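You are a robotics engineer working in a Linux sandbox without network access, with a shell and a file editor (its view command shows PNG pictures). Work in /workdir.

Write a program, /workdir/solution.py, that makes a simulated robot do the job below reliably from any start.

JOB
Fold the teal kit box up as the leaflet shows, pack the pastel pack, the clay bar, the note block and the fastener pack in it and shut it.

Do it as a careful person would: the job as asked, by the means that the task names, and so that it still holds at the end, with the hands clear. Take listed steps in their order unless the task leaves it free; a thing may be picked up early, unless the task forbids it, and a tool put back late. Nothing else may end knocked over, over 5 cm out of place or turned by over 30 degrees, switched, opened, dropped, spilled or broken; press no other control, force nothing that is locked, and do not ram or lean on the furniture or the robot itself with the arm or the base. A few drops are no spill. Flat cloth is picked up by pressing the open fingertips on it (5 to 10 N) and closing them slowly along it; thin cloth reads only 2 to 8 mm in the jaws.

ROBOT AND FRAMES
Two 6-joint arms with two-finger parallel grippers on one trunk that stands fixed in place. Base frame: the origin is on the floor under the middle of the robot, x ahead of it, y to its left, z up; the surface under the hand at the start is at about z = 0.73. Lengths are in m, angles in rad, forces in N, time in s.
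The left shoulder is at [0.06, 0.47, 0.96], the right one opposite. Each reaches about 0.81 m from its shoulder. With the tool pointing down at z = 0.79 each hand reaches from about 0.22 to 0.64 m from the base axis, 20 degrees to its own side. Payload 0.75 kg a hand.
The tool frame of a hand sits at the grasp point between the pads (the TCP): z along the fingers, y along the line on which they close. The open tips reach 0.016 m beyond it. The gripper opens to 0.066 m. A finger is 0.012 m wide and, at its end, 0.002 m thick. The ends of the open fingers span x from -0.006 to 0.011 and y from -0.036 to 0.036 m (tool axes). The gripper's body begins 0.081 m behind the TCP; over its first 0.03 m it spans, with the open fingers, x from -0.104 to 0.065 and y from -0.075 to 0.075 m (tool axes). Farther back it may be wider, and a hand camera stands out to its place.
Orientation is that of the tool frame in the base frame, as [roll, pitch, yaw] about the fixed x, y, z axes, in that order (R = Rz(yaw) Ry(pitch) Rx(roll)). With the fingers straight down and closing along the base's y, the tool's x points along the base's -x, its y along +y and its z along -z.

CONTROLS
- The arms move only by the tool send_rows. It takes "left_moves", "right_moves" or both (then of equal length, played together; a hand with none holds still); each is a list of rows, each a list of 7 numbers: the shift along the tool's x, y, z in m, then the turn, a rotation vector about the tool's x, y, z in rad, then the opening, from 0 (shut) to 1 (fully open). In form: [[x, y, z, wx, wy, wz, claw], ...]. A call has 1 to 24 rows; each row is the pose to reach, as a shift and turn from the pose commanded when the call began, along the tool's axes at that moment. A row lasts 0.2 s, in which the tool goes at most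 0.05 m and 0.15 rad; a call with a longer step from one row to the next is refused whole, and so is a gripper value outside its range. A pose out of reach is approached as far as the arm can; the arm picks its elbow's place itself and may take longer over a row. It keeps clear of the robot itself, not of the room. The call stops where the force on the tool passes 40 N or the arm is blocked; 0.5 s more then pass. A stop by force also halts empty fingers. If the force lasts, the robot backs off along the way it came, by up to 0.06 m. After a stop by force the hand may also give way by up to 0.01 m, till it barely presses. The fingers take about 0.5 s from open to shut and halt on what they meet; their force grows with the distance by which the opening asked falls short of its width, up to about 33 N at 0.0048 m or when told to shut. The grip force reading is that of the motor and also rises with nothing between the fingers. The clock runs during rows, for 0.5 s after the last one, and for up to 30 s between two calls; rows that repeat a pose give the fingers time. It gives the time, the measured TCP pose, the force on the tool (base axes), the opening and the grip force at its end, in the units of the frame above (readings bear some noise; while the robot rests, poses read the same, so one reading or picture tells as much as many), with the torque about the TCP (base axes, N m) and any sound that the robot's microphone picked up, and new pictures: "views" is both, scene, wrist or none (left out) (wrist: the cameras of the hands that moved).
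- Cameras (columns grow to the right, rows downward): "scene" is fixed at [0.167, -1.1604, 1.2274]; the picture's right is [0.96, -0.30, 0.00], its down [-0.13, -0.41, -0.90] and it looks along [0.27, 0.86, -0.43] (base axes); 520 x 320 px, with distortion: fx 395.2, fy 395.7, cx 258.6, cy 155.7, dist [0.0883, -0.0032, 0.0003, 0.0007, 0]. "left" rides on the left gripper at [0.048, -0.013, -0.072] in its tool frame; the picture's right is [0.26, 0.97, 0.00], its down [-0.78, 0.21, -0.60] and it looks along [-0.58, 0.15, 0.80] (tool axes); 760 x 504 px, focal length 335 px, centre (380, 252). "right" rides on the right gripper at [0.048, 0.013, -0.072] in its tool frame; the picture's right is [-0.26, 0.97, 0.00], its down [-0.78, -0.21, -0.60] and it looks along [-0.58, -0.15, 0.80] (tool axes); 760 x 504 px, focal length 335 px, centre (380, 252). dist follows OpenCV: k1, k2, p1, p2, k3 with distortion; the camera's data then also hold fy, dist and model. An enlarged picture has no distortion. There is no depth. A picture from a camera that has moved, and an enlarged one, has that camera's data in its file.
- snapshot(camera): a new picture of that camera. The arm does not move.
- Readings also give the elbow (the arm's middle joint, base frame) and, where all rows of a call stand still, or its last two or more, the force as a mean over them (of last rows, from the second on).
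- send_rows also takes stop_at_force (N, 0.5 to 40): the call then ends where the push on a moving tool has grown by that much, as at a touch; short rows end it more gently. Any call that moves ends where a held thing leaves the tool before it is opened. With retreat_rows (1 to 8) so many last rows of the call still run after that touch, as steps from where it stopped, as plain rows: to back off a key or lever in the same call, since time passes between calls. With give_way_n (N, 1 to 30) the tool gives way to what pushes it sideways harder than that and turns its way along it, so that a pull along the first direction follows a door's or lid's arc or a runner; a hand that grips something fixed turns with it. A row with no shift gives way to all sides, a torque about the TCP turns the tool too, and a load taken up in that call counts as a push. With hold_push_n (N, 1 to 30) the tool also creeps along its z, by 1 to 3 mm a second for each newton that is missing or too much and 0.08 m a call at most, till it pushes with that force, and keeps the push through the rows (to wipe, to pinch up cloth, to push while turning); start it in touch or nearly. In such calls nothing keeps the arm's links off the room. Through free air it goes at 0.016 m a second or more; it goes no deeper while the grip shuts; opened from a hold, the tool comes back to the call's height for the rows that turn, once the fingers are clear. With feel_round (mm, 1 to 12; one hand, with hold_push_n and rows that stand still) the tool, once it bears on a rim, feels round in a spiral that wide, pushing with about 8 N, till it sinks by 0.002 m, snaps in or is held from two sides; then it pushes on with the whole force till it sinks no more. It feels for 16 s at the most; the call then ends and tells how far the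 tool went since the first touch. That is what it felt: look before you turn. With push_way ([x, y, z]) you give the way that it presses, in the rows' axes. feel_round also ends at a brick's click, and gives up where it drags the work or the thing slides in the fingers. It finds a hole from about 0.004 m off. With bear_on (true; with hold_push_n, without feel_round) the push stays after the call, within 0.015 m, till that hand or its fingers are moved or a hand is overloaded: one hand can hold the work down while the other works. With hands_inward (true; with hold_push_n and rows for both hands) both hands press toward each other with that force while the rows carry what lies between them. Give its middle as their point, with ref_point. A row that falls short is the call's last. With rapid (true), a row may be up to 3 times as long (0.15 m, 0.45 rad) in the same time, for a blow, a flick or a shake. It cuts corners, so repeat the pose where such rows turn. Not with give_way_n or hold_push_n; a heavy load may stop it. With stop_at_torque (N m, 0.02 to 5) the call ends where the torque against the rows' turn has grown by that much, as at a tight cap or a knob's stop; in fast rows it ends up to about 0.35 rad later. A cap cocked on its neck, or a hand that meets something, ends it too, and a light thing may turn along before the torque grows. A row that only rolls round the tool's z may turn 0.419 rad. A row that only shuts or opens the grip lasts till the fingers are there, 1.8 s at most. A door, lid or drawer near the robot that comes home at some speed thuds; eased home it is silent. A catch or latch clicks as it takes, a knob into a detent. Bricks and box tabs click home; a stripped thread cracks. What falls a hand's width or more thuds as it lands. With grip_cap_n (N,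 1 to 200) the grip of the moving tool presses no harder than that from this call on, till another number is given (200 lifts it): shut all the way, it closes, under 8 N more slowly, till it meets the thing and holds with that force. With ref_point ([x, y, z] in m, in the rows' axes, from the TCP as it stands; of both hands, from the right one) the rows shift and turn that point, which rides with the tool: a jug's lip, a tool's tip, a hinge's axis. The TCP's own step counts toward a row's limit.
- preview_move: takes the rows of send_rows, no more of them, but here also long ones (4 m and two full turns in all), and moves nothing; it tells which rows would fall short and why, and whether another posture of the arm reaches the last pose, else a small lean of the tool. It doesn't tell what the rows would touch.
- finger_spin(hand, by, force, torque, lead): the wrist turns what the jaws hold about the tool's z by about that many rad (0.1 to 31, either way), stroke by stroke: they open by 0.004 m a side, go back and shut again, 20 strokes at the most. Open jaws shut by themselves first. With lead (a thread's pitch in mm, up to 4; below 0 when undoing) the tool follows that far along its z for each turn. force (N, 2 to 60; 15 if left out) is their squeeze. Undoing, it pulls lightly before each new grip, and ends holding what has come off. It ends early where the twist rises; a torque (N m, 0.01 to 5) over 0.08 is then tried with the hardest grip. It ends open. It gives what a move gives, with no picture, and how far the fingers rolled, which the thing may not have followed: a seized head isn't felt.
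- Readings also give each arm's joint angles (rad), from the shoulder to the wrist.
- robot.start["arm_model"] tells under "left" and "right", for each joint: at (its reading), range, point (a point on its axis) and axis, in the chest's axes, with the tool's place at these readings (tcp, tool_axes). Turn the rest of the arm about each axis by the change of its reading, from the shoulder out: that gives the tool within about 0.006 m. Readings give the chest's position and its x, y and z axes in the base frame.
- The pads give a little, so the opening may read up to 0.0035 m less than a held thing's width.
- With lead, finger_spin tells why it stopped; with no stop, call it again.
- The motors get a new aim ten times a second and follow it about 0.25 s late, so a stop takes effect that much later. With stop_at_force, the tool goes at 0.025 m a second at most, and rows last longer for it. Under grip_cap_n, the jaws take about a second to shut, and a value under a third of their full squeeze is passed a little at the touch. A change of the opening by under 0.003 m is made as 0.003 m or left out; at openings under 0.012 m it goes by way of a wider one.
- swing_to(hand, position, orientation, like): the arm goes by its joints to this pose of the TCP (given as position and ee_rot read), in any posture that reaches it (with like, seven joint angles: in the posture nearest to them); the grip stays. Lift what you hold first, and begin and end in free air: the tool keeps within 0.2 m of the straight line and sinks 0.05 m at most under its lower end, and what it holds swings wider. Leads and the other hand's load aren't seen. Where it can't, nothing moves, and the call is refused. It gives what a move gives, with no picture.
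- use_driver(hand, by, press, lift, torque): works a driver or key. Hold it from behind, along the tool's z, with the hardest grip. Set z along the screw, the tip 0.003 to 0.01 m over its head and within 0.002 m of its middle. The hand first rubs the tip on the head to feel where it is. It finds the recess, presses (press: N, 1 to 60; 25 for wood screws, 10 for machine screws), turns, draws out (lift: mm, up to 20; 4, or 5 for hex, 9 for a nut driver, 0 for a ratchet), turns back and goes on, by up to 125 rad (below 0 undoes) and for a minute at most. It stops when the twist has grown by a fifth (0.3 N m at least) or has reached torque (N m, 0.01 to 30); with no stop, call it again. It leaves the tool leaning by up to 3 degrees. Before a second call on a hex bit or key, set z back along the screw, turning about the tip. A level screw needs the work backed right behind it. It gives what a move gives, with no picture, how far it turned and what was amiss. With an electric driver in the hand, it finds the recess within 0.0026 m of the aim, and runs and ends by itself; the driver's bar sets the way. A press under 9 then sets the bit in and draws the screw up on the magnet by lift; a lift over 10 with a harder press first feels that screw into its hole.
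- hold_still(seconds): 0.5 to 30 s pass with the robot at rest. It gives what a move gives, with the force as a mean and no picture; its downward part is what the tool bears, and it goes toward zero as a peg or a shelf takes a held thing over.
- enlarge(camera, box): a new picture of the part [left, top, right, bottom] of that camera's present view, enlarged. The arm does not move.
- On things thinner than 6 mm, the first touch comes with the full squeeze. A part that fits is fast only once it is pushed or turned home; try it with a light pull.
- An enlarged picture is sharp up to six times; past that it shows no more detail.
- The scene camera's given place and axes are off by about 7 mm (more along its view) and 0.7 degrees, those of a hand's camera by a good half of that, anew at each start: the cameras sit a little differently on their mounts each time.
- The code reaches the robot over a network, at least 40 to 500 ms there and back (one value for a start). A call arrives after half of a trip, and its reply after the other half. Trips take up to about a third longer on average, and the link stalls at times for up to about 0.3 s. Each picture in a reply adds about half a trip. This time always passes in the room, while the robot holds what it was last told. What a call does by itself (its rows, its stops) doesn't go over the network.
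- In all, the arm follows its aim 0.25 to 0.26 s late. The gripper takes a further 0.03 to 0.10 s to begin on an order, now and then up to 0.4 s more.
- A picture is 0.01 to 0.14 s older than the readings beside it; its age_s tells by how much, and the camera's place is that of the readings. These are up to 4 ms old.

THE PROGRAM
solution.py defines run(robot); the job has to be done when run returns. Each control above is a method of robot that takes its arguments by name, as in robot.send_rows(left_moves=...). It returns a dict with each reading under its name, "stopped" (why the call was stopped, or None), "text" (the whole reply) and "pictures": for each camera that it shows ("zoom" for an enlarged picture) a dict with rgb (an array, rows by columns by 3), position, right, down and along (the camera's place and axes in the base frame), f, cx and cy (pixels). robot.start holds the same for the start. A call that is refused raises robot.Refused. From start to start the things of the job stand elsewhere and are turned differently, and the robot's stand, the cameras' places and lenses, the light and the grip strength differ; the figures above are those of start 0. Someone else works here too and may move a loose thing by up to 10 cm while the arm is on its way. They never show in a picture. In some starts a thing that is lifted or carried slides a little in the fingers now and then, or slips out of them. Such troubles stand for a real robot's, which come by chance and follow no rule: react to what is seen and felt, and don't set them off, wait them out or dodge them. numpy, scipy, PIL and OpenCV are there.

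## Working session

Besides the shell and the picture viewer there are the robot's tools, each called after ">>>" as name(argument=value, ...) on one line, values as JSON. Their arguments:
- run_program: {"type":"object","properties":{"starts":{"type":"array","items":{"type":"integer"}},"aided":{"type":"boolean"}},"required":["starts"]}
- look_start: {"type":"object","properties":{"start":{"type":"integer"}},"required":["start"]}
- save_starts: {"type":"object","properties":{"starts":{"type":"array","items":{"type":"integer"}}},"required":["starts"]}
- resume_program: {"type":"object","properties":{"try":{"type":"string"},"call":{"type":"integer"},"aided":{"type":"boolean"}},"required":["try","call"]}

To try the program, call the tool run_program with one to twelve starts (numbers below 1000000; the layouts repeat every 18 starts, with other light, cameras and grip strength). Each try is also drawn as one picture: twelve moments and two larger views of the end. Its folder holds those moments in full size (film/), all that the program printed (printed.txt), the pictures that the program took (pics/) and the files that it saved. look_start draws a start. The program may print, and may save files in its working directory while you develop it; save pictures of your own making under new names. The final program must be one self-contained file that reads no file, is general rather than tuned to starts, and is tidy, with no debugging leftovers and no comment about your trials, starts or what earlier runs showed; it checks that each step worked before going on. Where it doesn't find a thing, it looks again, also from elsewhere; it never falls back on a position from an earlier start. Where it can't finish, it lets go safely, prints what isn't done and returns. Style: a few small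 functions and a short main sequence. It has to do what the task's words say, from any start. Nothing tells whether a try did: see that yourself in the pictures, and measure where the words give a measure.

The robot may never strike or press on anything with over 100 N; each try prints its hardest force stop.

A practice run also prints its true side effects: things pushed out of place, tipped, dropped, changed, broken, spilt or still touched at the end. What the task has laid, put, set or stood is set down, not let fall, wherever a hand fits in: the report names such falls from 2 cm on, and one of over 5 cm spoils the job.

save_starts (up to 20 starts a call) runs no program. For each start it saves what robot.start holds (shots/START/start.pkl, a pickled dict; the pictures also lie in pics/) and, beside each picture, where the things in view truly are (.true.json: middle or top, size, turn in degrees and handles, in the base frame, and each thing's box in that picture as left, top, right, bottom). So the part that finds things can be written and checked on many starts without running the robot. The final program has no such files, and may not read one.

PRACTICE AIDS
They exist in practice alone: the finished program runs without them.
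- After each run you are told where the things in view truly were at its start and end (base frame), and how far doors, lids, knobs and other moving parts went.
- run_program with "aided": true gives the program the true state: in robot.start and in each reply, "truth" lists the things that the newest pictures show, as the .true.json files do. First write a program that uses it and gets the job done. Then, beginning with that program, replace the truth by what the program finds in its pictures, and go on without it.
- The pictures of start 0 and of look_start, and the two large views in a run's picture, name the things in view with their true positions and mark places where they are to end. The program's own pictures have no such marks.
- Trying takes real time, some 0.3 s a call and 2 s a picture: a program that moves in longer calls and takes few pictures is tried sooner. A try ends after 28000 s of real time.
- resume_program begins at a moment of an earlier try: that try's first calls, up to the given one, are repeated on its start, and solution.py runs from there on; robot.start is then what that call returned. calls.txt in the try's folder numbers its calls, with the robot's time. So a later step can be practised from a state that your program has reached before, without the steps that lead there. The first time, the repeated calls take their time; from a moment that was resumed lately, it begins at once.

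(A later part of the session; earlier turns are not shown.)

>>> run_program(starts=[1,3,2,4,6,8], aided=true)

```text
start 1: the program ran to its end; ended at 2308 s after 1322 calls; force stops 0; side effects: none; picture: runs/067_start1/film.png
truly, at the start (base frame, m): teal kit box middle [0.364, -0.257, 0.731], turned -78.0 degrees; pastel pack middle [0.427, 0.095, 0.747], turned -85.0 degrees; teal kit box inside top [0.366, -0.256, 0.733], turned -78.0 degrees; clay bar middle [0.338, 0.087, 0.748], turned -85.0 degrees; note block middle [0.437, -0.007, 0.747], turned -85.0 degrees; fastener pack middle [0.347, -0.016, 0.748], turned -85.0 degrees; school goods board middle [0.387, 0.046, 0.734], turned -85.0 degrees; teal kit box right side middle [0.386, -0.358, 0.731], turned to 0.0 degrees (shut 90.0, open 0.0); teal kit box right back ear middle [0.471, -0.339, 0.731], turned to 0.0 degrees (shut 90.0, open 0.0); teal kit box back wall middle [0.451, -0.239, 0.731], turned to -0.0 degrees (shut 90.0, open 0.0); teal kit box right front ear middle [0.297, -0.376, 0.731], turned to -0.0 degrees (shut 90.0, open 0.0); teal kit box right lid wing middle [0.554, -0.312, 0.731], turned to 0.0 degrees (shut 90.0, open 0.0); teal kit box front wall middle [0.278, -0.275, 0.731], turned to -0.0 degrees (shut 90.0, open 0.0); teal kit box left back ear middle [0.429, -0.138, 0.731], turned to 0.0 degrees (shut 90.0, open 0.0); teal kit box lid middle [0.532, -0.222, 0.731], turned to -0.0 degrees (shut 90.0, open 0.0); teal kit box left side middle [0.343, -0.156, 0.731], turned to 0.0 degrees (shut 90.0, open 0.0)
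truly, at the end (base frame, m): teal kit box middle [0.324, -0.136, 0.731], turned -92.0 degrees; pastel pack middle [0.355, -0.111, 0.741], turned -92.0 degrees; teal kit box inside top [0.326, -0.136, 0.733], turned -92.0 degrees; clay bar middle [0.306, -0.107, 0.742], turned -93.0 degrees; note block middle [0.352, -0.183, 0.741], turned -92.0 degrees; fastener pack middle [0.302, -0.179, 0.742], turned -93.0 degrees; teal kit box wall top middle [0.261, -0.134, 0.774], turned to 91.8 degrees (shut 90.0, open 0.0); teal kit box lid middle [0.332, -0.136, 0.771], turned to 95.8 degrees (shut 90.0, open 0.0); teal kit box inner wall middle [0.265, -0.134, 0.753], turned to 87.3 degrees (shut 90.0, open 0.0); teal kit box front wall middle [0.258, -0.134, 0.753], turned to 89.3 degrees (shut 90.0, open 0.0); teal kit box lid flap middle [0.269, -0.134, 0.751], turned to 83.7 degrees (shut 90.0, open 0.0); teal kit box left lid wing middle [0.332, -0.059, 0.755], turned to 90.0 degrees (shut 90.0, open 0.0); teal kit box left side middle [0.327, -0.055, 0.753], turned to 90.6 degrees (shut 90.0, open 0.0); teal kit box right front ear middle [0.259, -0.188, 0.752], turned to 89.6 degrees (shut 90.0, open 0.0); teal kit box left back ear middle [0.39, -0.082, 0.753], turned to 89.4 degrees (shut 90.0, open 0.0); teal kit box back wall middle [0.392, -0.139, 0.753], turned to 87.3 degrees (shut 90.0, open 0.0)
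truly, parts that move: teal kit box right side turns from 90 (shut) to 0 (open) degrees: 0 at the start, 0 to 149 on the way, 91.1 at the end; teal kit box right back ear turns from 90 (shut) to 0 (open) degrees: 0 at the start, -39.1 to 148.2 on the way, 89.4 at the end; teal kit box back wall turns from 90 (shut) to 0 (open) degrees: -0 at the start, -2.6 to 90.6 on the way, 87.3 at the end; teal kit box right front ear turns from 90 (shut) to 0 (open) degrees: -0 at the start, -39.1 to 147.8 on the way, 89.6 at the end; teal kit box right lid wing turns from 90 (shut) to 0 (open) degrees: 0 at the start, -0.7 to 153.5 on the way, 91 at the end; teal kit box front wall turns from 90 (shut) to 0 (open) degrees: -0 at the start, -0.1 to 90.7 on the way, 89.3 at the end; teal kit box left back ear turns from 90 (shut) to 0 (open) degrees: 0 at the start, -22.9 to 157.9 on the way, 89.4 at the end; teal kit box lid turns from 90 (shut) to 0 (open) degrees: -0 at the start, -0.6 to 95.8 on the way, 95.8 at the end
steps 20 failed tries 4 real s 1372

start 3: the program ran to its end; ended at 956 s after 601 calls; force stops 1, the hardest at 43 N; side effects: none; picture: runs/067_start3/film.png
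truly, at the start (base frame, m): teal kit box middle [0.324, -0.123, 0.731], turned -85.0 degrees; pastel pack middle [0.394, 0.191, 0.747], turned -97.0 degrees; teal kit box inside top [0.326, -0.123, 0.733], turned -85.0 degrees; clay bar middle [0.305, 0.203, 0.748], turned -97.0 degrees; note block middle [0.381, 0.089, 0.747], turned -97.0 degrees; fastener pack middle [0.292, 0.101, 0.748], turned -97.0 degrees; school goods board middle [0.344, 0.152, 0.734], turned -97.0 degrees; teal kit box left back ear middle [0.402, -0.013, 0.731], turned to 0.0 degrees (shut 90.0, open 0.0); teal kit box back wall middle [0.412, -0.115, 0.731], turned to -0.0 degrees (shut 90.0, open 0.0); teal kit box left side middle [0.314, -0.021, 0.731], turned to 0.0 degrees (shut 90.0, open 0.0); teal kit box front wall middle [0.236, -0.132, 0.731], turned to -0.0 degrees (shut 90.0, open 0.0); teal kit box right side middle [0.334, -0.226, 0.731], turned to 0.0 degrees (shut 90.0, open 0.0); teal kit box left lid wing middle [0.489, -0.014, 0.731], turned to 0.0 degrees (shut 90.0, open 0.0); teal kit box left front ear middle [0.224, -0.03, 0.731], turned to -0.0 degrees (shut 90.0, open 0.0); teal kit box right back ear middle [0.421, -0.217, 0.731], turned to 0.0 degrees (shut 90.0, open 0.0); teal kit box right front ear middle [0.244, -0.235, 0.731], turned to -0.0 degrees (shut 90.0, open 0.0)
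truly, at the end (base frame, m): teal kit box middle [0.372, -0.101, 0.732], turned -89.0 degrees; pastel pack middle [0.394, 0.191, 0.747], turned -97.0 degrees; teal kit box inside top [0.374, -0.101, 0.733], turned -89.0 degrees; clay bar middle [0.305, 0.203, 0.748], turned -97.0 degrees; note block middle [0.381, 0.089, 0.747], turned -97.0 degrees; fastener pack middle [0.292, 0.101, 0.748], turned -97.0 degrees; teal kit box inner wall middle [0.267, -0.103, 0.765], turned to 68.0 degrees (shut 90.0, open 0.0); teal kit box left front ear middle [0.307, -0.047, 0.754], turned to 88.2 degrees (shut 90.0, open 0.0); teal kit box wall top middle [0.261, -0.103, 0.744], turned to 31.1 degrees (shut 90.0, open 0.0); teal kit box right front ear middle [0.309, -0.158, 0.755], turned to 88.8 degrees (shut 90.0, open 0.0); teal kit box front wall middle [0.284, -0.103, 0.736], turned to 12.9 degrees (shut 90.0, open 0.0); teal kit box left side middle [0.371, -0.019, 0.753], turned to 87.8 degrees (shut 90.0, open 0.0); teal kit box right side middle [0.374, -0.184, 0.753], turned to 86.0 degrees (shut 90.0, open 0.0); school goods board middle [0.344, 0.152, 0.734], turned -97.0 degrees; teal kit box left back ear middle [0.458, -0.012, 0.753], turned to -13.7 degrees (shut 90.0, open 0.0); teal kit box back wall middle [0.46, -0.1, 0.732], turned to -0.1 degrees (shut 90.0, open 0.0)
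truly, parts that move: teal kit box left back ear turns from 90 (shut) to 0 (open) degrees: 0 at the start, -30.7 to 0.1 on the way, -13.7 at the end; teal kit box back wall turns from 90 (shut) to 0 (open) degrees: -0 at the start, -1.6 to 0.7 on the way, -0.1 at the end; teal kit box left side turns from 90 (shut) to 0 (open) degrees: 0 at the start, 0 to 147.2 on the way, 87.8 at the end; teal kit box front wall turns from 90 (shut) to 0 (open) degrees: -0 at the start, -0.4 to 90.8 on the way, 12.9 at the end; teal kit box right side turns from 90 (shut) to 0 (open) degrees: 0 at the start, 0 to 146.8 on the way, 86 at the end; teal kit box left lid wing turns from 90 (shut) to 0 (open) degrees: 0 at the start, -0.3 to 0.4 on the way, 0.1 at the end; teal kit box left front ear turns from 90 (shut) to 0 (open) degrees: -0 at the start, -30.7 to 148.8 on the way, 88.2 at the end; teal kit box right back ear turns from 90 (shut) to 0 (open) degrees: 0 at the start, -28.7 to 0.1 on the way, -12.7 at the end
STOPPED 6 lock the front wall the inner wall has not come down
steps 6 failed tries 2 real s 626

start 2: the program ran to its end; ended at 1572 s after 903 calls; force stops 0; side effects: none; picture: runs/067_start2/film.png
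truly, at the start (base frame, m): teal kit box middle [0.412, -0.139, 0.731], turned -105.0 degrees; pastel pack middle [0.473, 0.178, 0.747], turned -97.0 degrees; teal kit box inside top [0.414, -0.139, 0.733], turned -105.0 degrees; clay bar middle [0.384, 0.188, 0.748], turned -97.0 degrees; note block middle [0.461, 0.075, 0.747], turned -97.0 degrees; fastener pack middle [0.371, 0.086, 0.748], turned -97.0 degrees; school goods board middle [0.423, 0.138, 0.734], turned -97.0 degrees; teal kit box front wall middle [0.327, -0.116, 0.731], turned to -0.0 degrees (shut 90.0, open 0.0); teal kit box wall top middle [0.303, -0.109, 0.731], turned to -0.0 degrees (shut 90.0, open 0.0); teal kit box inner wall middle [0.279, -0.103, 0.731], turned to 0.0 degrees (shut 90.0, open 0.0); teal kit box right front ear middle [0.298, -0.215, 0.731], turned to -0.0 degrees (shut 90.0, open 0.0); teal kit box left front ear middle [0.351, -0.016, 0.731], turned to -0.0 degrees (shut 90.0, open 0.0); teal kit box right side middle [0.385, -0.238, 0.731], turned to 0.0 degrees (shut 90.0, open 0.0); teal kit box left side middle [0.438, -0.039, 0.731], turned to 0.0 degrees (shut 90.0, open 0.0); teal kit box back wall middle [0.497, -0.161, 0.731], turned to -0.0 degrees (shut 90.0, open 0.0); teal kit box right back ear middle [0.47, -0.261, 0.731], turned to 0.0 degrees (shut 90.0, open 0.0)
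truly, at the end (base frame, m): teal kit box middle [0.318, -0.101, 0.731], turned -93.0 degrees; pastel pack middle [0.348, -0.076, 0.741], turned -93.0 degrees; teal kit box inside top [0.32, -0.102, 0.733], turned -93.0 degrees; clay bar middle [0.297, -0.07, 0.742], turned -93.0 degrees; note block middle [0.341, -0.148, 0.741], turned -93.0 degrees; fastener pack middle [0.295, -0.142, 0.742], turned -93.0 degrees; teal kit box wall top middle [0.255, -0.098, 0.775], turned to 88.9 degrees (shut 90.0, open 0.0); teal kit box lid middle [0.325, -0.102, 0.773], turned to 94.4 degrees (shut 90.0, open 0.0); teal kit box lid flap middle [0.263, -0.099, 0.754], turned to 85.1 degrees (shut 90.0, open 0.0); teal kit box inner wall middle [0.259, -0.099, 0.753], turned to 90.2 degrees (shut 90.0, open 0.0); teal kit box front wall middle [0.252, -0.098, 0.753], turned to 89.3 degrees (shut 90.0, open 0.0); teal kit box left lid wing middle [0.327, -0.025, 0.757], turned to 91.5 degrees (shut 90.0, open 0.0); teal kit box left side middle [0.322, -0.02, 0.753], turned to 90.0 degrees (shut 90.0, open 0.0); teal kit box left back ear middle [0.384, -0.047, 0.753], turned to 90.3 degrees (shut 90.0, open 0.0); teal kit box right lid wing middle [0.319, -0.178, 0.757], turned to 91.5 degrees (shut 90.0, open 0.0); teal kit box back wall middle [0.386, -0.105, 0.753], turned to 87.2 degrees (shut 90.0, open 0.0)
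truly, parts that move: teal kit box front wall turns from 90 (shut) to 0 (open) degrees: -0 at the start, -0 to 90.7 on the way, 89.3 at the end; teal kit box wall top turns from 90 (shut) to 0 (open) degrees: -0 at the start, -0 to 91.3 on the way, 88.9 at the end; teal kit box inner wall turns from 90 (shut) to 0 (open) degrees: 0 at the start, 0 to 110.3 on the way, 90.2 at the end; teal kit box right front ear turns from 90 (shut) to 0 (open) degrees: -0 at the start, -26.1 to 148.7 on the way, 89.6 at the end; teal kit box left front ear turns from 90 (shut) to 0 (open) degrees: -0 at the start, -26.6 to 149.3 on the way, 89.5 at the end; teal kit box right side turns from 90 (shut) to 0 (open) degrees: 0 at the start, 0 to 145.3 on the way, 91.5 at the end; teal kit box left side turns from 90 (shut) to 0 (open) degrees: 0 at the start, 0 to 145.5 on the way, 90 at the end; teal kit box back wall turns from 90 (shut) to 0 (open) degrees: -0 at the start, -1.4 to 90.6 on the way, 87.2 at the end
steps 20 failed tries 0 real s 1012

start 4: the program ran to its end; ended at 1486 s after 872 calls; force stops 0; side effects: none; picture: runs/067_start4/film.png
truly, at the start (base frame, m): teal kit box middle [0.377, -0.14, 0.731], turned -104.0 degrees; pastel pack middle [0.462, 0.193, 0.747], turned -80.0 degrees; teal kit box inside top [0.378, -0.141, 0.733], turned -104.0 degrees; clay bar middle [0.373, 0.178, 0.748], turned -80.0 degrees; note block middle [0.479, 0.092, 0.747], turned -80.0 degrees; fastener pack middle [0.39, 0.077, 0.748], turned -80.0 degrees; teal kit box left front ear middle [0.314, -0.019, 0.731], turned to -0.0 degrees (shut 90.0, open 0.0); teal kit box left side middle [0.401, -0.04, 0.731], turned to 0.0 degrees (shut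 90.0, open 0.0); teal kit box front wall middle [0.291, -0.119, 0.731], turned to -0.0 degrees (shut 90.0, open 0.0); teal kit box wall top middle [0.267, -0.113, 0.731], turned to -0.0 degrees (shut 90.0, open 0.0); teal kit box inner wall middle [0.243, -0.107, 0.731], turned to -0.0 degrees (shut 90.0, open 0.0); teal kit box left back ear middle [0.486, -0.061, 0.731], turned to 0.0 degrees (shut 90.0, open 0.0); teal kit box back wall middle [0.462, -0.161, 0.731], turned to -0.0 degrees (shut 90.0, open 0.0); school goods board middle [0.425, 0.142, 0.734], turned -80.0 degrees; teal kit box right front ear middle [0.264, -0.219, 0.731], turned to -0.0 degrees (shut 90.0, open 0.0); teal kit box right side middle [0.352, -0.24, 0.731], turned to 0.0 degrees (shut 90.0, open 0.0)
truly, at the end (base frame, m): teal kit box middle [0.325, -0.107, 0.731], turned -89.0 degrees; pastel pack middle [0.352, -0.078, 0.741], turned -88.0 degrees; teal kit box inside top [0.327, -0.107, 0.733], turned -89.0 degrees; clay bar middle [0.302, -0.076, 0.742], turned -90.0 degrees; note block middle [0.352, -0.152, 0.741], turned -89.0 degrees; fastener pack middle [0.305, -0.148, 0.742], turned -89.0 degrees; teal kit box wall top middle [0.262, -0.108, 0.775], turned to 81.9 degrees (shut 90.0, open 0.0); teal kit box lid middle [0.333, -0.107, 0.774], turned to 93.3 degrees (shut 90.0, open 0.0); teal kit box left front ear middle [0.261, -0.054, 0.753], turned to 89.5 degrees (shut 90.0, open 0.0); teal kit box lid flap middle [0.27, -0.108, 0.756], turned to 86.1 degrees (shut 90.0, open 0.0); teal kit box left lid wing middle [0.329, -0.03, 0.758], turned to 89.4 degrees (shut 90.0, open 0.0); teal kit box inner wall middle [0.266, -0.108, 0.754], turned to 97.0 degrees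 (shut 90.0, open 0.0); teal kit box front wall middle [0.259, -0.108, 0.753], turned to 89.4 degrees (shut 90.0, open 0.0); teal kit box left side middle [0.324, -0.025, 0.753], turned to 89.4 degrees (shut 90.0, open 0.0); teal kit box left back ear middle [0.388, -0.049, 0.753], turned to 89.3 degrees (shut 90.0, open 0.0); teal kit box back wall middle [0.393, -0.106, 0.753], turned to 87.1 degrees (shut 90.0, open 0.0)
truly, parts that move: teal kit box left front ear turns from 90 (shut) to 0 (open) degrees: -0 at the start, -27 to 148.2 on the way, 89.5 at the end; teal kit box left side turns from 90 (shut) to 0 (open) degrees: 0 at the start, 0 to 145.7 on the way, 89.4 at the end; teal kit box front wall turns from 90 (shut) to 0 (open) degrees: -0 at the start, -0.1 to 90.7 on the way, 89.4 at the end; teal kit box wall top turns from 90 (shut) to 0 (open) degrees: -0 at the start, -0 to 92 on the way, 81.9 at the end; teal kit box inner wall turns from 90 (shut) to 0 (open) degrees: -0 at the start, -0 to 111.8 on the way, 97 at the end; teal kit box left back ear turns from 90 (shut) to 0 (open) degrees: 0 at the start, -26.9 to 152.7 on the way, 89.3 at the end; teal kit box back wall turns from 90 (shut) to 0 (open) degrees: -0 at the start, -1.5 to 90.6 on the way, 87.1 at the end; teal kit box right front ear turns from 90 (shut) to 0 (open) degrees: -0 at the start, -25 to 148.5 on the way, 89.6 at the end
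steps 20 failed tries 0 real s 989

start 6: the program ran to its end; ended at 1958 s after 1138 calls; force stops 3, the hardest at 43 N; side effects: none; picture: runs/067_start6/film.png
truly, at the start (base frame, m): teal kit box middle [0.308, -0.13, 0.731], turned -83.0 degrees; pastel pack middle [0.387, 0.17, 0.747], turned -95.0 degrees; teal kit box inside top [0.309, -0.129, 0.733], turned -83.0 degrees; clay bar middle [0.298, 0.179, 0.748], turned -95.0 degrees; note block middle [0.378, 0.068, 0.747], turned -95.0 degrees; fastener pack middle [0.288, 0.076, 0.748], turned -95.0 degrees; teal kit box back wall middle [0.395, -0.119, 0.731], turned to -0.0 degrees (shut 90.0, open 0.0); teal kit box lid middle [0.478, -0.11, 0.731], turned to -0.0 degrees (shut 90.0, open 0.0); teal kit box left back ear middle [0.383, -0.017, 0.731], turned to 0.0 degrees (shut 90.0, open 0.0); teal kit box right back ear middle [0.406, -0.222, 0.731], turned to 0.0 degrees (shut 90.0, open 0.0); teal kit box left lid wing middle [0.47, -0.017, 0.731], turned to 0.0 degrees (shut 90.0, open 0.0); teal kit box right lid wing middle [0.491, -0.202, 0.731], turned to 0.0 degrees (shut 90.0, open 0.0); teal kit box left side middle [0.296, -0.027, 0.731], turned to 0.0 degrees (shut 90.0, open 0.0); teal kit box right side middle [0.319, -0.232, 0.731], turned to 0.0 degrees (shut 90.0, open 0.0); teal kit box lid flap middle [0.556, -0.101, 0.731], turned to 0.0 degrees (shut 90.0, open 0.0); school goods board middle [0.339, 0.13, 0.734], turned -95.0 degrees
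truly, at the end (base frame, m): teal kit box middle [0.335, -0.103, 0.731], turned -90.0 degrees; pastel pack middle [0.362, -0.063, 0.741], turned -88.0 degrees; teal kit box inside top [0.337, -0.103, 0.733], turned -90.0 degrees; clay bar middle [0.306, -0.065, 0.742], turned -92.0 degrees; note block middle [0.361, -0.141, 0.741], turned -88.0 degrees; fastener pack middle [0.301, -0.138, 0.742], turned -92.0 degrees; teal kit box lid flap middle [0.388, -0.103, 0.886], turned to 78.0 degrees (shut 90.0, open 0.0); teal kit box left lid wing middle [0.401, -0.025, 0.826], turned to 89.6 degrees (shut 90.0, open 0.0); teal kit box lid middle [0.417, -0.103, 0.826], turned to 48.9 degrees (shut 90.0, open 0.0); teal kit box wall top middle [0.272, -0.103, 0.775], turned to 81.5 degrees (shut 90.0, open 0.0); teal kit box inner wall middle [0.276, -0.103, 0.754], turned to 97.4 degrees (shut 90.0, open 0.0); teal kit box front wall middle [0.268, -0.103, 0.753], turned to 89.4 degrees (shut 90.0, open 0.0); teal kit box right lid wing middle [0.41, -0.194, 0.827], turned to 25.7 degrees (shut 90.0, open 0.0); teal kit box left side middle [0.335, -0.022, 0.753], turned to 91.7 degrees (shut 90.0, open 0.0); teal kit box left back ear middle [0.398, -0.046, 0.752], turned to 89.6 degrees (shut 90.0, open 0.0); teal kit box right side middle [0.335, -0.184, 0.753], turned to 91.5 degrees (shut 90.0, open 0.0)
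truly, parts that move: teal kit box back wall turns from 90 (shut) to 0 (open) degrees: -0 at the start, -2.4 to 90.7 on the way, 51.8 at the end; teal kit box lid turns from 90 (shut) to 0 (open) degrees: -0 at the start, -0.3 to 82.6 on the way, 48.9 at the end; teal kit box left back ear turns from 90 (shut) to 0 (open) degrees: 0 at the start, -46.7 to 158 on the way, 89.6 at the end; teal kit box right back ear turns from 90 (shut) to 0 (open) degrees: 0 at the start, -40.6 to 149 on the way, 89 at the end; teal kit box left lid wing turns from 90 (shut) to 0 (open) degrees: 0 at the start, -0.3 to 153.1 on the way, 89.6 at the end; teal kit box right lid wing turns from 90 (shut) to 0 (open) degrees: 0 at the start, -0.9 to 152.7 on the way, 25.7 at the end; teal kit box left side turns from 90 (shut) to 0 (open) degrees: 0 at the start, 0 to 151.1 on the way, 91.7 at the end; teal kit box right side turns from 90 (shut) to 0 (open) degrees: 0 at the start, 0 to 149.5 on the way, 91.5 at the end
STOPPED 19 shut the lid stopped in row 4 (left hand): the force on the tool passed its limit at 41 N (the readings are from 
steps 19 failed tries 3 real s 1254

start 8: the program ran to its end; ended at 2042 s after 1016 calls; force stops 0; side effects: none; picture: runs/067_start8/film.png
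truly, at the start (base frame, m): teal kit box middle [0.321, -0.14, 0.731], turned -86.0 degrees; pastel pack middle [0.421, 0.206, 0.747], turned -84.0 degrees; teal kit box inside top [0.323, -0.14, 0.733], turned -86.0 degrees; clay bar middle [0.332, 0.197, 0.748], turned -84.0 degrees; note block middle [0.432, 0.104, 0.747], turned -84.0 degrees; fastener pack middle [0.342, 0.094, 0.748], turned -84.0 degrees; school goods board middle [0.381, 0.157, 0.734], turned -84.0 degrees; teal kit box left back ear middle [0.401, -0.031, 0.731], turned to 0.0 degrees (shut 90.0, open 0.0); teal kit box left side middle [0.313, -0.037, 0.731], turned to 0.0 degrees (shut 90.0, open 0.0); teal kit box left front ear middle [0.223, -0.044, 0.731], turned to -0.0 degrees (shut 90.0, open 0.0); teal kit box front wall middle [0.233, -0.147, 0.731], turned to -0.0 degrees (shut 90.0, open 0.0); teal kit box left lid wing middle [0.488, -0.035, 0.731], turned to 0.0 degrees (shut 90.0, open 0.0); teal kit box wall top middle [0.208, -0.149, 0.731], turned to -0.0 degrees (shut 90.0, open 0.0); teal kit box inner wall middle [0.184, -0.15, 0.731], turned to -0.0 degrees (shut 90.0, open 0.0); teal kit box back wall middle [0.409, -0.134, 0.731], turned to -0.0 degrees (shut 90.0, open 0.0); teal kit box right side middle [0.329, -0.243, 0.731], turned to 0.0 degrees (shut 90.0, open 0.0)
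truly, at the end (base frame, m): teal kit box middle [0.331, -0.108, 0.731], turned -94.0 degrees; pastel pack middle [0.364, -0.084, 0.741], turned -94.0 degrees; teal kit box inside top [0.332, -0.108, 0.733], turned -94.0 degrees; clay bar middle [0.312, -0.076, 0.742], turned -95.0 degrees; note block middle [0.356, -0.156, 0.741], turned -97.0 degrees; fastener pack middle [0.31, -0.148, 0.742], turned -93.0 degrees; teal kit box wall top middle [0.267, -0.103, 0.774], turned to 91.8 degrees (shut 90.0, open 0.0); teal kit box lid middle [0.338, -0.108, 0.771], turned to 95.8 degrees (shut 90.0, open 0.0); teal kit box inner wall middle [0.271, -0.103, 0.753], turned to 87.2 degrees (shut 90.0, open 0.0); teal kit box front wall middle [0.264, -0.103, 0.753], turned to 89.3 degrees (shut 90.0, open 0.0); teal kit box lid flap middle [0.276, -0.103, 0.751], turned to 83.7 degrees (shut 90.0, open 0.0); teal kit box left lid wing middle [0.342, -0.031, 0.755], turned to 89.0 degrees (shut 90.0, open 0.0); teal kit box left side middle [0.337, -0.026, 0.753], turned to 89.8 degrees (shut 90.0, open 0.0); teal kit box right front ear middle [0.264, -0.156, 0.752], turned to 89.6 degrees (shut 90.0, open 0.0); teal kit box right lid wing middle [0.33, -0.184, 0.755], turned to 91.7 degrees (shut 90.0, open 0.0); teal kit box left back ear middle [0.398, -0.055, 0.753], turned to 89.3 degrees (shut 90.0, open 0.0)
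truly, parts that move: teal kit box left back ear turns from 90 (shut) to 0 (open) degrees: 0 at the start, -32.2 to 153.7 on the way, 89.3 at the end; teal kit box left side turns from 90 (shut) to 0 (open) degrees: 0 at the start, 0 to 147.5 on the way, 89.8 at the end; teal kit box left front ear turns from 90 (shut) to 0 (open) degrees: -0 at the start, -32.2 to 149 on the way, 89.5 at the end; teal kit box front wall turns from 90 (shut) to 0 (open) degrees: -0 at the start, -0.1 to 90.7 on the way, 89.3 at the end; teal kit box left lid wing turns from 90 (shut) to 0 (open) degrees: 0 at the start, -0.2 to 153.6 on the way, 89 at the end; teal kit box wall top turns from 90 (shut) to 0 (open) degrees: -0 at the start, -0 to 98.4 on the way, 91.8 at the end; teal kit box inner wall turns from 90 (shut) to 0 (open) degrees: -0 at the start, -0 to 109.2 on the way, 87.2 at the end; teal kit box back wall turns from 90 (shut) to 0 (open) degrees: -0 at the start, -1.8 to 90.6 on the way, 87.3 at the end
steps 20 failed tries 3 real s 1200
```

```bash
cd /workdir && cat src/50_moves.py src/55_fold.py
```

```text
# ---------------------------------------------------------------- handling card

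def by_finger(box, point, toward, lean, gap, push=(0, 0, 0), tilt=0):
    """The pose in which the finger on the side `toward` has its tip at the point; the jaws open along that heading."""
    R = Rx(tilt) @ axes(toward, lean, toward + 90 * np.sign(sin(-135 - toward)))
    y = R[:, 1] * np.sign(R[:, 1] @ heading(toward))
    return box.pose(vec(*point) - y * gap / 2, R, gap, push)


def on_panel(box, name, point, fingers, camera, gap):
    """The pose that straddles a panel; the point and the directions of fingers and camera are those on the flat blank."""
    R, t = box.frames()[name]
    z = unit((*fingers, 0))
    y = unit(np.cross(z, (*camera, 0)))
    return Pose(t + R @ vec(*point, 0), R @ np.array([np.cross(y, z), y, z]).T, gap)


def tipped(box, pose, u, angle):
    """The pose after the box has been tipped backward (forward if negative) about its crease at u."""
    R, crease = box.R @ Ry(angle) @ box.R.T, box.origin + box.R @ vec(u, 0, CARD / 2)
    return pose._replace(p=crease + R @ (pose.p - crease), R=R @ pose.R)


def chord(box, name, point, crease, toward):
    """Length and slope of the line from a crease on the table to a point of the blank."""
    d = box.point(name, *point) - vec(*crease, CARD / 2)
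    return np.hypot(d @ heading(toward), d[2]), np.degrees(np.arctan2(d[2], d @ heading(toward)))


def touch(hands, arm, pose):
    """Comes down on the card and bears on it with the pose's push."""
    hands.swing(arm, raised(pose, 110))
    hands.line(arm, raised(pose, 55))
    check_unmoved(hands)
    hands.line(arm, raised(pose, 8))
    hands.line(arm, pose, speed=3)


def hold_down(hands, arm, box, hold, change=(0, 0, 0, 12, 0, 0)):
    """Pins the card to the table with the shut fingers. `hold` is u, v, their axes and the force; reach may change it."""
    touch(hands, arm, arm.first_reached([box.pose((u, v, CARD + 1), axes(*lean), 1.5, (0, 0, -force))
                                         for u, v, *lean, force in np.linspace(hold, np.add(hold, change), 13)]))


def let_go(hands, arm):
    pose = arm.pose
    hands.line(arm, raised(pose, 6), speed=3)
    hands.line(arm, raised(backed(pose, 50), 70))


def pinch(hands, arm, pose, *then, force=FULL_GRIP):
    """Comes down over the card with the jaws as open as in the pose, goes on through `then`, and shuts them on it."""
    hands.swing(arm, backed(pose, 85))
    hands.line(arm, backed(pose, 40))
    hands.settle(arm)
    check_unmoved(hands)
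    hands.line(arm, pose, *then, speed=10)
    hands.stay(arm, 0, 3 if force == FULL_GRIP else 7, grip_cap_n=force)
    if not 0.8 < arm.width < 14:
        raise Failed("the card is not in the jaws")


def hold_front(hands, arm, box):
    """Holds the box by its locked front wall, leaning aside to leave the room over it to the other hand."""
    pinch(hands, arm, box.pose((-63, 40 * arm.side, 31), axes(90 * arm.side, 42 if arm.side > 0 else 20, -90), 26), force=14)
    hands.line(arm, arm.pose._replace(push=vec(0, 0, -8)))


def release(hands, arm, gap):
    hands.play({arm: [(arm.goal, gap, np.zeros(3))] * 2}, grip_cap_n=FULL_GRIP)
    hands.line(arm, backed(arm.pose, 80))


def take_a_set(hands):
    """Waits while a crease that is held bent loses some of its spring."""
    hands.robot.hold_still(seconds=12)


def withdraw(hands):
    """Lets go of whatever the hands hold and takes them clear, whatever they were doing."""
    for arm in (hands.right, hands.left):
        if arm.pose.p[2] < TABLE + 200:
            with suppress(Failed, hands.robot.Refused):
                hands.play({arm: [(arm.goal, min(OPEN, arm.width + 12), np.zeros(3))] * 3}, grip_cap_n=FULL_GRIP)
            with suppress(Failed, hands.robot.Refused):
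                hands.line(arm, backed(arm.pose, 60), raised(backed(arm.pose, 60), 60), speed=10)
        with suppress(hands.robot.Refused):
            hands.realign(arm)


class Arc:
    """The arc on which a panel turns up from the table: where its crease is, which way it lies, how far it reaches."""

    def __init__(self, box, crease, toward, reach, moment, tilt=0):
        self.box, self.crease, self.toward, self.reach = box, vec(*crease, CARD / 2), toward, reach
        self.lift, self.tilt = moment / reach, tilt

    def along(self, angle):
        return heading(self.toward) * cos(angle) + (0, 0, sin(angle))

    def pose(self, angle, depth, lean, gap, push=(0, 0, 0), clear=0):
        """The outer finger against the panel's edge, with its tip `depth` beyond it, or `clear` farther out."""
        edge = self.crease + self.reach * self.along(angle) - CARD / 2 * self.along(angle + 90)
        tip = edge - depth * self.along(max(angle, 85 - lean)) + clear * heading(self.toward)
        return by_finger(self.box, tip, self.toward, lean, gap, push, self.tilt)

    def turn_up(self, hands, arm, rest, angle, leans, gap):
        """Presses a fingertip on the edge and lifts it by friction until the tip is under it and turns it on."""
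        first = min(15, self.reach * sin(rest))

        def pose(a, clear=0):
            depth = np.interp(a, (rest + 25, rest + 55), (first, 15 if first > 2 else first))
            press = (3 + 2.3 * self.lift) * np.interp(a, (25, 75), (1 - first / 30, 0 if first > 2 else 1))
            lift = self.lift * np.interp(a, (rest, rest + 14, 60, 90), (0, 1, 1, 1.4))
            push = lift * self.along(a + 90) - max(press, 11 * (a == 0)) * self.along(a)
            lean = np.interp(a, (rest + 20, angle), leans)
            return arm.first_reached([self.pose(a, depth, lean + more, gap, push * (not clear), clear) for more in range(20)])

        start, down = pose(rest, 5 + first / 4), vec(0, 0, -3 * (first < 15))
        hands.swing(arm, backed(start, 70))
        hands.line(arm, backed(start, 7))
        hands.settle(arm)
        hands.line(arm, start._replace(push=down), speed=2)
        hands.line(arm, pose(rest)._replace(push=pose(rest).push + down), speed=1.5)
        angles = np.linspace(rest + np.degrees(8 / self.reach), angle, int((angle - rest) / 11) + 1)
        hands.line(arm, *map(pose, angles), speed=16)
        REP(hands, self.box, 'turned', 'scene')
        return pose


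# ---------------------------------------------------------------- moving the box

# Where the box is worked on: its x, the y that it need not pass, its turn, and the room that it needs to its left.
Station = namedtuple("Station", "x y yaw room")


def free_y(box, room, obstacles):
    """The greatest y at which the box has that much room to its left; a back ear that stands out may brush things."""
    rim = box.folded({("back ear", 1): 0}).place(RIM[:, 0].astype(int), np.c_[RIM[:, 1:3], np.zeros(len(RIM))])
    d = obstacles[:, None] - rim[(rim[:, 2] < box.z + 40) & (rim[:, 1] > box.y + 50)]
    return box.y + d[..., 1][np.abs(d[..., 0]) < 8].min(initial=np.inf) - room


def lies_flat(box):
    return box.fold(("side", -1)) < 70


def slide(hands, box, goal):
    """Slides the box to the goal: under the fingertips while it lies flat, later by its right side."""
    way = [goal.moved(*((goal.x, box.y) if goal.y > box.y else (box.x, goal.y)), goal.yaw), goal]
    if lies_flat(box):
        def press(b, drag=np.zeros(3)):
            return b.pose((50, -10, CARD), axes(0, 0, -90), OPEN)._replace(push=drag + (0, 0, -8))

        touch(hands, hands.right, press(box))
        for before, after in zip([box] + way, way):
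            step = after.origin - before.origin
            drag = 4.5 * step / max(np.linalg.norm(step), 4)
            hands.line(hands.right, press(before, drag), press(after, drag), speed=10)
        hands.stay(hands.right)
        let_go(hands, hands.right)
    else:
        def grip(b, gap=0):
            return on_panel(b, ("side", -1), (0, -104), (0, 1), (-1, 0), gap)

        pinch(hands, hands.right, grip(box, 26))
        hands.line(hands.right, *map(grip, way), speed=12)
        release(hands, hands.right, 22)


def bring(hands, box, station):
    """Moves the box to the station unless it is there or its lid is over. The flat blank is placed roughly, unturned."""
    if box.fold("back") + box.fold("lid") > 110:
        return box
    for _ in range(4):
        yaw, slack = (box.yaw, 22) if lies_flat(box) else (station.yaw, 9)
        y = min(station.y, free_y(box.moved(station.x + 4, box.y, yaw), station.room, clutter(hands, box)))
        DEBUG("  bring", box.x, box.y, box.yaw, "to", station.x, y)
        if -5 < box.x - station.x < 5 + slack and -slack < box.y - y < 5 and abs(box.yaw - yaw) < 4:
            return box
        goal = box.moved(station.x + 4, y - 1, yaw)
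        slide(hands, box, goal)
        box = observe(hands, goal, {})
    raise Failed("the box does not go where there is room to work on it")


# ---------------------------------------------------------------- sides and ears

def fold_side(hands, box, s):
    """Prises the left (s = 1) or the right (s = -1) side off the table or, if it stands off, folds it past square."""
    pusher, holder = (hands.left, hands.right)[::s]
    hold_down(hands, holder, box, (10, 0, -65, 25, 115, 16) if s > 0 else (10, 35, 100, 40, 190, 16))
    arc, rest = Arc(box, (-15, 81.5 * s), 90 * s, 43.1, 200), box.fold(("side", s))
    if rest < 4:
        back = [arc.turn_up(hands, pusher, 0, 42, (9, 9), 56)(38, 16)]
        folds = {("side", s): 18}
    else:
        pose = arc.turn_up(hands, pusher, rest, 145, (14, 37), 36)
        hands.settle(pusher, 2)
        take_a_set(hands)
        back = [pose(a, 1) for a in (125, 110, 95, 80)] + [pose(70, 8)]
        folds = {("side", s): 88, ("front ear", s): -18, ("back ear", s): -18}
    hands.line(pusher, *back, raised(back[-1], 70), speed=12)
    let_go(hands, holder)
    return box.folded(folds)


def twist_ear(hands, box, end, s):
    """Twists a front (end = -1) or back (end = 1) ear well past square while the left hand holds the box."""
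    def grip(angle, gap=0):
        return on_panel(box.folded({name: angle}), name, (end * 102, s * 106), (0.17 * end, -s), (end * s, 0), gap)

    name = ("front ear" if end < 0 else "back ear", s)
    if end < 0:
        hold_down(hands, hands.left, box, (138, 92, 115, 28, -150, 10))
    else:
        hold_front(hands, hands.left, box)
    pinch(hands, hands.right, grip(box.fold(name), 26))
    REP(hands, box, 'pinched')
    hands.line(hands.right, *map(grip, np.linspace(box.fold(name), 149, 12)))
    REP(hands, box, 'twisted', 'scene')
    take_a_set(hands)
    hands.line(hands.right, *map(grip, np.linspace(149, 90, 6)))
    release(hands, hands.right, 22)
    release(hands, hands.left, 18 * (end > 0))
    return box.folded({name: 88})


def push_ear(hands, box):
    """Pushes the left back ear well past square with the shut fingers, as two hands have no room to twist it."""
    def against(angle, lean, clear):
        R, inward = axes(108, lean, -90), heading(-angle - 90)
        flank = np.array([(x * (4.9 + 0.3 * d), y * (3 + 0.425 * d), 20 - d) for d in (0, 20) for x in (1, -1) for y in (1, -1)])
        standoff = (flank @ R.T @ inward).max() + CARD / 2 + clear
        tip = vec(63.2, 81.5, 38) + 36 * heading(-angle) - standoff * inward + 20 * R[:, 2]
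        return box.pose(tip, R, 1.5, 1.6 * inward * (angle > 0 and not clear))

    def pose(angle, clear=0):
        return hands.left.first_reached([against(angle, lean, clear) for lean in range(26, 37)])

    rest = box.fold(("back ear", 1))
    hold_front(hands, hands.right, box)
    hands.swing(hands.left, raised(pose(rest, 9), 70))
    hands.line(hands.left, pose(rest, 9))
    hands.line(hands.left, *map(pose, np.linspace(rest, 149, 12)), speed=8)
    hands.settle(hands.left, 1.5)
    REP(hands, box, 'pushed', 'scene')
    if hands.left.miss > 8:
        raise Failed("the ear does not give way")
    take_a_set(hands)
    hands.line(hands.left, pose(130, 1), pose(110, 1), pose(90, 1), pose(75, 3), backed(pose(75, 3), 70), speed=12)
    release(hands, hands.right, 26)
    return box.folded({("back ear", 1): 88})


# ---------------------------------------------------------------- the front wall

def crease_front(hands, box):
    """Pins the front wall and tips the box's body up over it, so that the wall stands off the table afterwards."""
    hold_down(hands, hands.left, box, (-82, -15, 130, 33, 175, 16))
    grip = on_panel(box, ("side", -1), (35, -104), (-0.36, 1), (-1, 0), 24)
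    pinch(hands, hands.right, grip)
    arc = [tipped(box, grip._replace(gap=0), -66.5, -a) for a in np.linspace(0, 54, 7)]
    hands.line(hands.right, *arc, speed=12)
    REP(hands, box, 'tipped', 'scene')
    take_a_set(hands)
    hands.line(hands.right, *arc[:3:-1], speed=12)
    let_go(hands, hands.left)
    hands.line(hands.right, *arc[3::-1], speed=12)
    release(hands, hands.right, grip.gap)
    return box.folded({"front": 30})


def on_inner_wall(box, folds, radius, lean, gap, push=(0, 0, 0), clear=0):
    """The far fingertip on the inner wall's outer face, `radius` from its crease; folds: front, top and inner."""
    point = box.folded(dict(zip(("front", "top", "inner"), folds))).point("inner", -116.3 - radius, -42, -CARD / 2 - clear)
    return by_finger(box, point, 0, -lean, gap, push, 16)


def hold_floor(hands, box):
    """The left hand pins the floor, clear of the left side, of the front wall's panels and of the right hand."""
    hold_down(hands, hands.left, box, (42, 20, 111, 26, 225, 21), change=(-16, -12, -10, 9, 0, -9))


def raise_front(hands, box):
    """Bends the front wall upright and lets it back, so that a fingertip can get behind it."""
    hold_floor(hands, box)
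    reach, rest = chord(box, "inner", (-157, 0), (-66.5, 0), 180)
    pose = Arc(box, (-66.5, -42), 180, reach, 260, tilt=16).turn_up(hands, hands.right, rest, 96, (2, 15), OPEN)
    take_a_set(hands)
    back = [pose(85, 1), pose(70, 1), pose(55, 1), pose(48, 6)]
    hands.line(hands.right, *back, raised(back[-1], 50), speed=12)
    let_go(hands, hands.left)
    return box.folded({"front": 52, "top": 4})


def roll_front(hands, box):
    """Rolls the top and the inner wall over the ears with one fingertip, and squeezes both walls together."""
    arm, rest = hands.right, [box.fold(name) for name in ("front", "top", "inner")]
    start = on_inner_wall(box, rest, 33, 14, 2, clear=20)
    hands.swing(arm, raised(start, 50))
    hands.line(arm, start)
    hands.settle(arm)
    hands.line(arm, on_inner_wall(box, rest, 33, 14, 2, clear=6), speed=5)
    hands.insist(arm, on_inner_wall(box, np.maximum((70, 3, 3), rest), 34, 18, 20, (2, 0, 0), 2), speed=6)
    for folds, gap, push in (((89, 10, 10), 50, (3, 0, -1)), ((89, 30, 13), 60, (3, 0, -4)), ((88, 50, 13), 60, (1, 0, -6)),
                             ((87, 67, 13), 60, (0, 0, -7)), ((87, 84, 13), 60, (-1, 0, -7)), ((88, 96, 17), 60, (-2, 0, -7))):
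        hands.insist(arm, on_inner_wall(box, np.maximum(folds, rest), 34, 18, gap, push), speed=6)
        REP(hands, box, str(folds), 'right')
    for inner, lean, radius in ((30, 12, 37), (44, 5, 41), (56, -3, 43)):
        far = box.local(on_inner_wall(box, (90, 96, inner), radius, 0, 0).p)
        pose = on_inner_wall(box, (90, 96, inner), radius, lean, (far[0] + 68) / cos(lean) + 3, (0, 0, -9))
        hands.insist(arm, pose, speed=5)
    hands.insist(arm, box.pose((-62, -42, 7), box.R.T @ pose.R, 0), speed=3)
    hands.stay(arm, 0, 4)
    REP(hands, box, 'squeezed', 'right')
    if not 6 < arm.width < 16:
        raise Failed("the inner wall has not come down")


def press_front(hands, box, meanwhile=lambda: None):
    """Presses on the front wall's top, lightly at first and then so hard that the inner wall goes right down."""
    arm, top = hands.left, box.pose((-60, 25, 51), axes(90, 35, 90), 1.5)
    hands.swing(arm, raised(backed(top, 30), 30))
    hands.line(arm, raised(top, 6))
    hands.settle(arm)
    check_unmoved(hands)
    hands.line(arm, top._replace(push=vec(0, 0, -10)), speed=3)
    meanwhile()
    for force in (18, 26):
        hands.line(arm, top._replace(push=vec(0, 0, -force)), speed=3)
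        hands.stay(arm)
        REP(hands, box, f'press {force} clicks {hands.clicks}', 'left')
    hands.line(arm, raised(top, 4), raised(backed(top, 30), 30))
    return box.folded({"front": 89, "top": 88, "inner": 92})


def lock_front(hands, box):
    """Brings the inner wall down and presses its tabs into the floor's slots while the squeeze on it is eased."""
    def ease():
        for force in (12, 7):
            hands.stay(hands.right, 0, 6, grip_cap_n=force)

    if box.fold("inner") < 70:
        hold_floor(hands, box)
        roll_front(hands, box)
        let_go(hands, hands.left)
    else:
        pinch(hands, hands.right, box.pose((-60, -42, 8), Rx(16) @ axes(0, 0, -90), 40))
    box = press_front(hands, box, ease)
    release(hands, hands.right, 30)
    return box


# ---------------------------------------------------------------- back wall, wings and flap

def crease_back(hands, box):
    """Tips the box's body backward by its front wall, so that the back wall and the lid stand off the table afterwards."""
    grip = box.pose((-63, -42, 26), axes(0, 0, -90), 32)
    pinch(hands, hands.right, grip)
    arc = [tipped(box, grip._replace(gap=0, push=vec(0, 0, -2)), 66.5, a) for a in np.linspace(0, 54, 7)]
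    hands.line(hands.right, *arc, speed=12)
    REP(hands, box, 'tipped', 'scene')
    take_a_set(hands)
    hands.line(hands.right, *arc[::-1], speed=12)
    release(hands, hands.right, grip.gap)
    return box.folded({"back": 22})


def wing_grip(box, s, back, lid, angle, gap=0):
    """The grip on a wing's far corner. The hand tilts outward as the wing turns, to keep the inner finger off the lid."""
    tilt = np.interp(angle, (40, 135), (0, 40))
    return on_panel(box.folded({"back": back, "lid": lid, ("wing", s): angle}), ("wing", s), (203, 103 * s),
                    (-cos(tilt), -s * sin(tilt)), (0, s), gap)


def raise_back(hands, box):
    """Folds the back wall up by the right wing, and bends the lid's crease so far that the lid stays up."""
    arm = hands.right
    hold_down(hands, hands.left, box, (-15, 12, 100, 32, 90, 20))
    reach, rest = chord(box, ("wing", -1), (218.7, -95), (66.5, 0), 0)
    Arc(box, (66.5, -95), 0, reach, 200).turn_up(hands, arm, rest, 100, (8, 4), 40)
    hands.line(arm, wing_grip(box, -1, 91, 6, 0, 12), speed=6)
    hands.stay(arm, 0, 4)
    REP(hands, box, 'pinched', 'scene')
    take_a_set(hands)
    hands.line(arm, *[wing_grip(box, -1, back, lid, 0) for back, lid in ((88, 20), (70, 42), (50, 62), (55, 34))], speed=8)
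    release(hands, arm, 30)
    let_go(hands, hands.left)
    return box.folded({"back": 47, "lid": 26})


def fold_wing(hands, box, s):
    """Pulls the lid upright by a wing and twists the wing well past square."""
    def grip(angle, gap=0):
        f = np.interp(angle, (30, 110), (0, 1))
        return wing_grip(box, s, 58 - 6 * f, 36 - 10 * f, angle, gap)

    arm, rest = hands.right, box.fold(("wing", s))
    hold_front(hands, hands.left, box)
    corner = wing_grip(box, s, box.fold("back"), box.fold("lid"), rest).p
    pinch(hands, arm, Pose(corner, Rx(12 * (s > 0)) @ grip(rest).R, 40), grip(rest, 10))
    REP(hands, box, 'pinched', 'scene')
    hands.line(arm, *map(grip, np.linspace(rest, 163, 13)))
    REP(hands, box, 'twisted', 'scene')
    take_a_set(hands)
    hands.line(arm, *map(grip, np.linspace(163, 100, 6)))
    release(hands, arm, 20)
    release(hands, hands.left, 18)
    return box.folded({("wing", s): 92})


def fold_flap(hands, box):
    """Twists the flap past square while the lid goes back, out of the way of the goods."""
    def grip(back, lid, flap, gap=0):
        return on_panel(box.folded({"back": back, "lid": lid, "flap": flap}), "flap", (247, -10), (-1, 0), (0, -1), gap)

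    arm, rest = hands.right, box.fold("flap")
    hold_front(hands, hands.left, box)
    upright = grip(58, 36, rest, 10)
    pinch(hands, arm, Pose(grip(box.fold("back"), box.fold("lid"), rest).p, upright.R, 44), upright)
    REP(hands, box, 'pinched', 'scene')
    hands.line(arm, *[grip(58 - 50 * f, 36 - 36 * f, rest + f * (130 - rest)) for f in np.linspace(0, 1, 13)])
    REP(hands, box, 'twisted', 'scene')
    hands.line(arm, grip(8, 0, 118), grip(8, 0, 105))
    release(hands, arm, 24)
    release(hands, hands.left, 18)
    return box.folded({"back": 11, "lid": 20, "flap": 66})


# ---------------------------------------------------------------- shutting

def on_lid(box, back, lid, along, lean, gap=OPEN, push=(0, 0, 0)):
    """The far fingertip on the lid's outer face, `along` from its hinge."""
    point = box.folded({"back": back, "lid": lid}).point("lid", 109.6 + along, -15, -CARD / 2)
    return by_finger(box, point, 0, lean, gap, push, 10)


def on_flap(box, lid, flap, lean, gap, push):
    """The near fingertip on the flap's outer face."""
    point = box.folded({"back": 89, "lid": lid, "flap": flap}).point("flap", 252.3, -15, -CARD / 2)
    return by_finger(box, point, 180, -lean, gap, push, 10)


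def lower_lid(hands, box):
    """Brings the lid over until the flap hangs above the front wall, and keeps it there under one fingertip."""
    arm = hands.right
    reach, rest = chord(box, "lid", (232.3, 0), (66.5, 0), 0)
    if rest < 95:
        hold_front(hands, hands.left, box)
        Arc(box, (66.5, -15), 0, reach - 2, 200, tilt=20).turn_up(hands, arm, rest, max(85, rest + 22), (2, 2), OPEN)
        hands.line(arm, on_lid(box, 75, 32, 104, 5), on_lid(box, 85, 40, 108, 5, push=(-1, 0, -1)),
                   on_lid(box, 90, 49, 106, 5, push=(-1, 0, -1)), speed=8)
        REP(hands, box, 'half', 'scene')
        release(hands, hands.left, 14)
    else:
        touch(hands, arm, on_lid(box, box.fold("back"), box.fold("lid"), 104, 5))
    hands.line(arm, on_lid(box, 89, 58, 106, 3, push=(0, 0, -1)), speed=5)


def tuck_flap(hands, box):
    """Tucks the flap in behind the front wall, with the left hand as a stop behind the box."""
    stop = box.pose((82, 25, 33), axes(90, 40, -90), 1.5)
    over = shifted(raised(backed(stop, 50), 50), box.R @ vec(15, 0, 0))
    hands.line(hands.left, raised(hands.left.pose, 30))
    hands.swing(hands.left, over)
    hands.line(hands.left, shifted(stop, box.R @ vec(8, 0, 0)))
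    hands.settle(hands.left)
    hands.line(hands.left, stop, speed=3)
    REP(hands, box, 'stop', 'scene')
    poses = [on_flap(box, lid, flap, lean, gap, (force, 0, -1)) for lid, flap, lean, gap, force in
             ((58, 66, 0, 34, 0), (63, 88, -5, 40, 1), (69, 108, -9, 44, 3), (75, 110, -10, 48, 3), (79, 105, -10, 52, 2))]
    poses += [on_lid(box, 90, lid, 72, lean, gap, (0, 0, -4)) for lid, lean, gap in ((80, -3, 62), (84, 4, OPEN), (87, 8, OPEN))]
    for pose in poses:
        hands.play({hands.left: [(hands.left.goal, 1.5, pose.push * (-1, -1, 0))],
                    hands.right: hands.straight(hands.right, [pose], 5)})
        REP(hands, box, 'tuck', 'scene')
    hands.line(hands.left, shifted(stop, box.R @ vec(12, 0, 0)), over)


def shut(hands, box):
    """Shuts the lid and presses it level; a lid that is nearly shut is only pressed, and a little lower."""
    if box.fold("back") + box.fold("lid") < 168:
        lower_lid(hands, box)
        tuck_flap(hands, box)
        hands.line(hands.right, on_lid(box, 90, 90, 72, 8, push=(0, 0, -4)), speed=2)
    else:
        touch(hands, hands.right, on_lid(box, 90, 92, 100, 12, push=(0, 0, -4)))
    REP(hands, box, 'level', 'scene')
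    take_a_set(hands)
    let_go(hands, hands.right)
    return box.folded({"back": 87, "lid": 93, "flap": 86})
```

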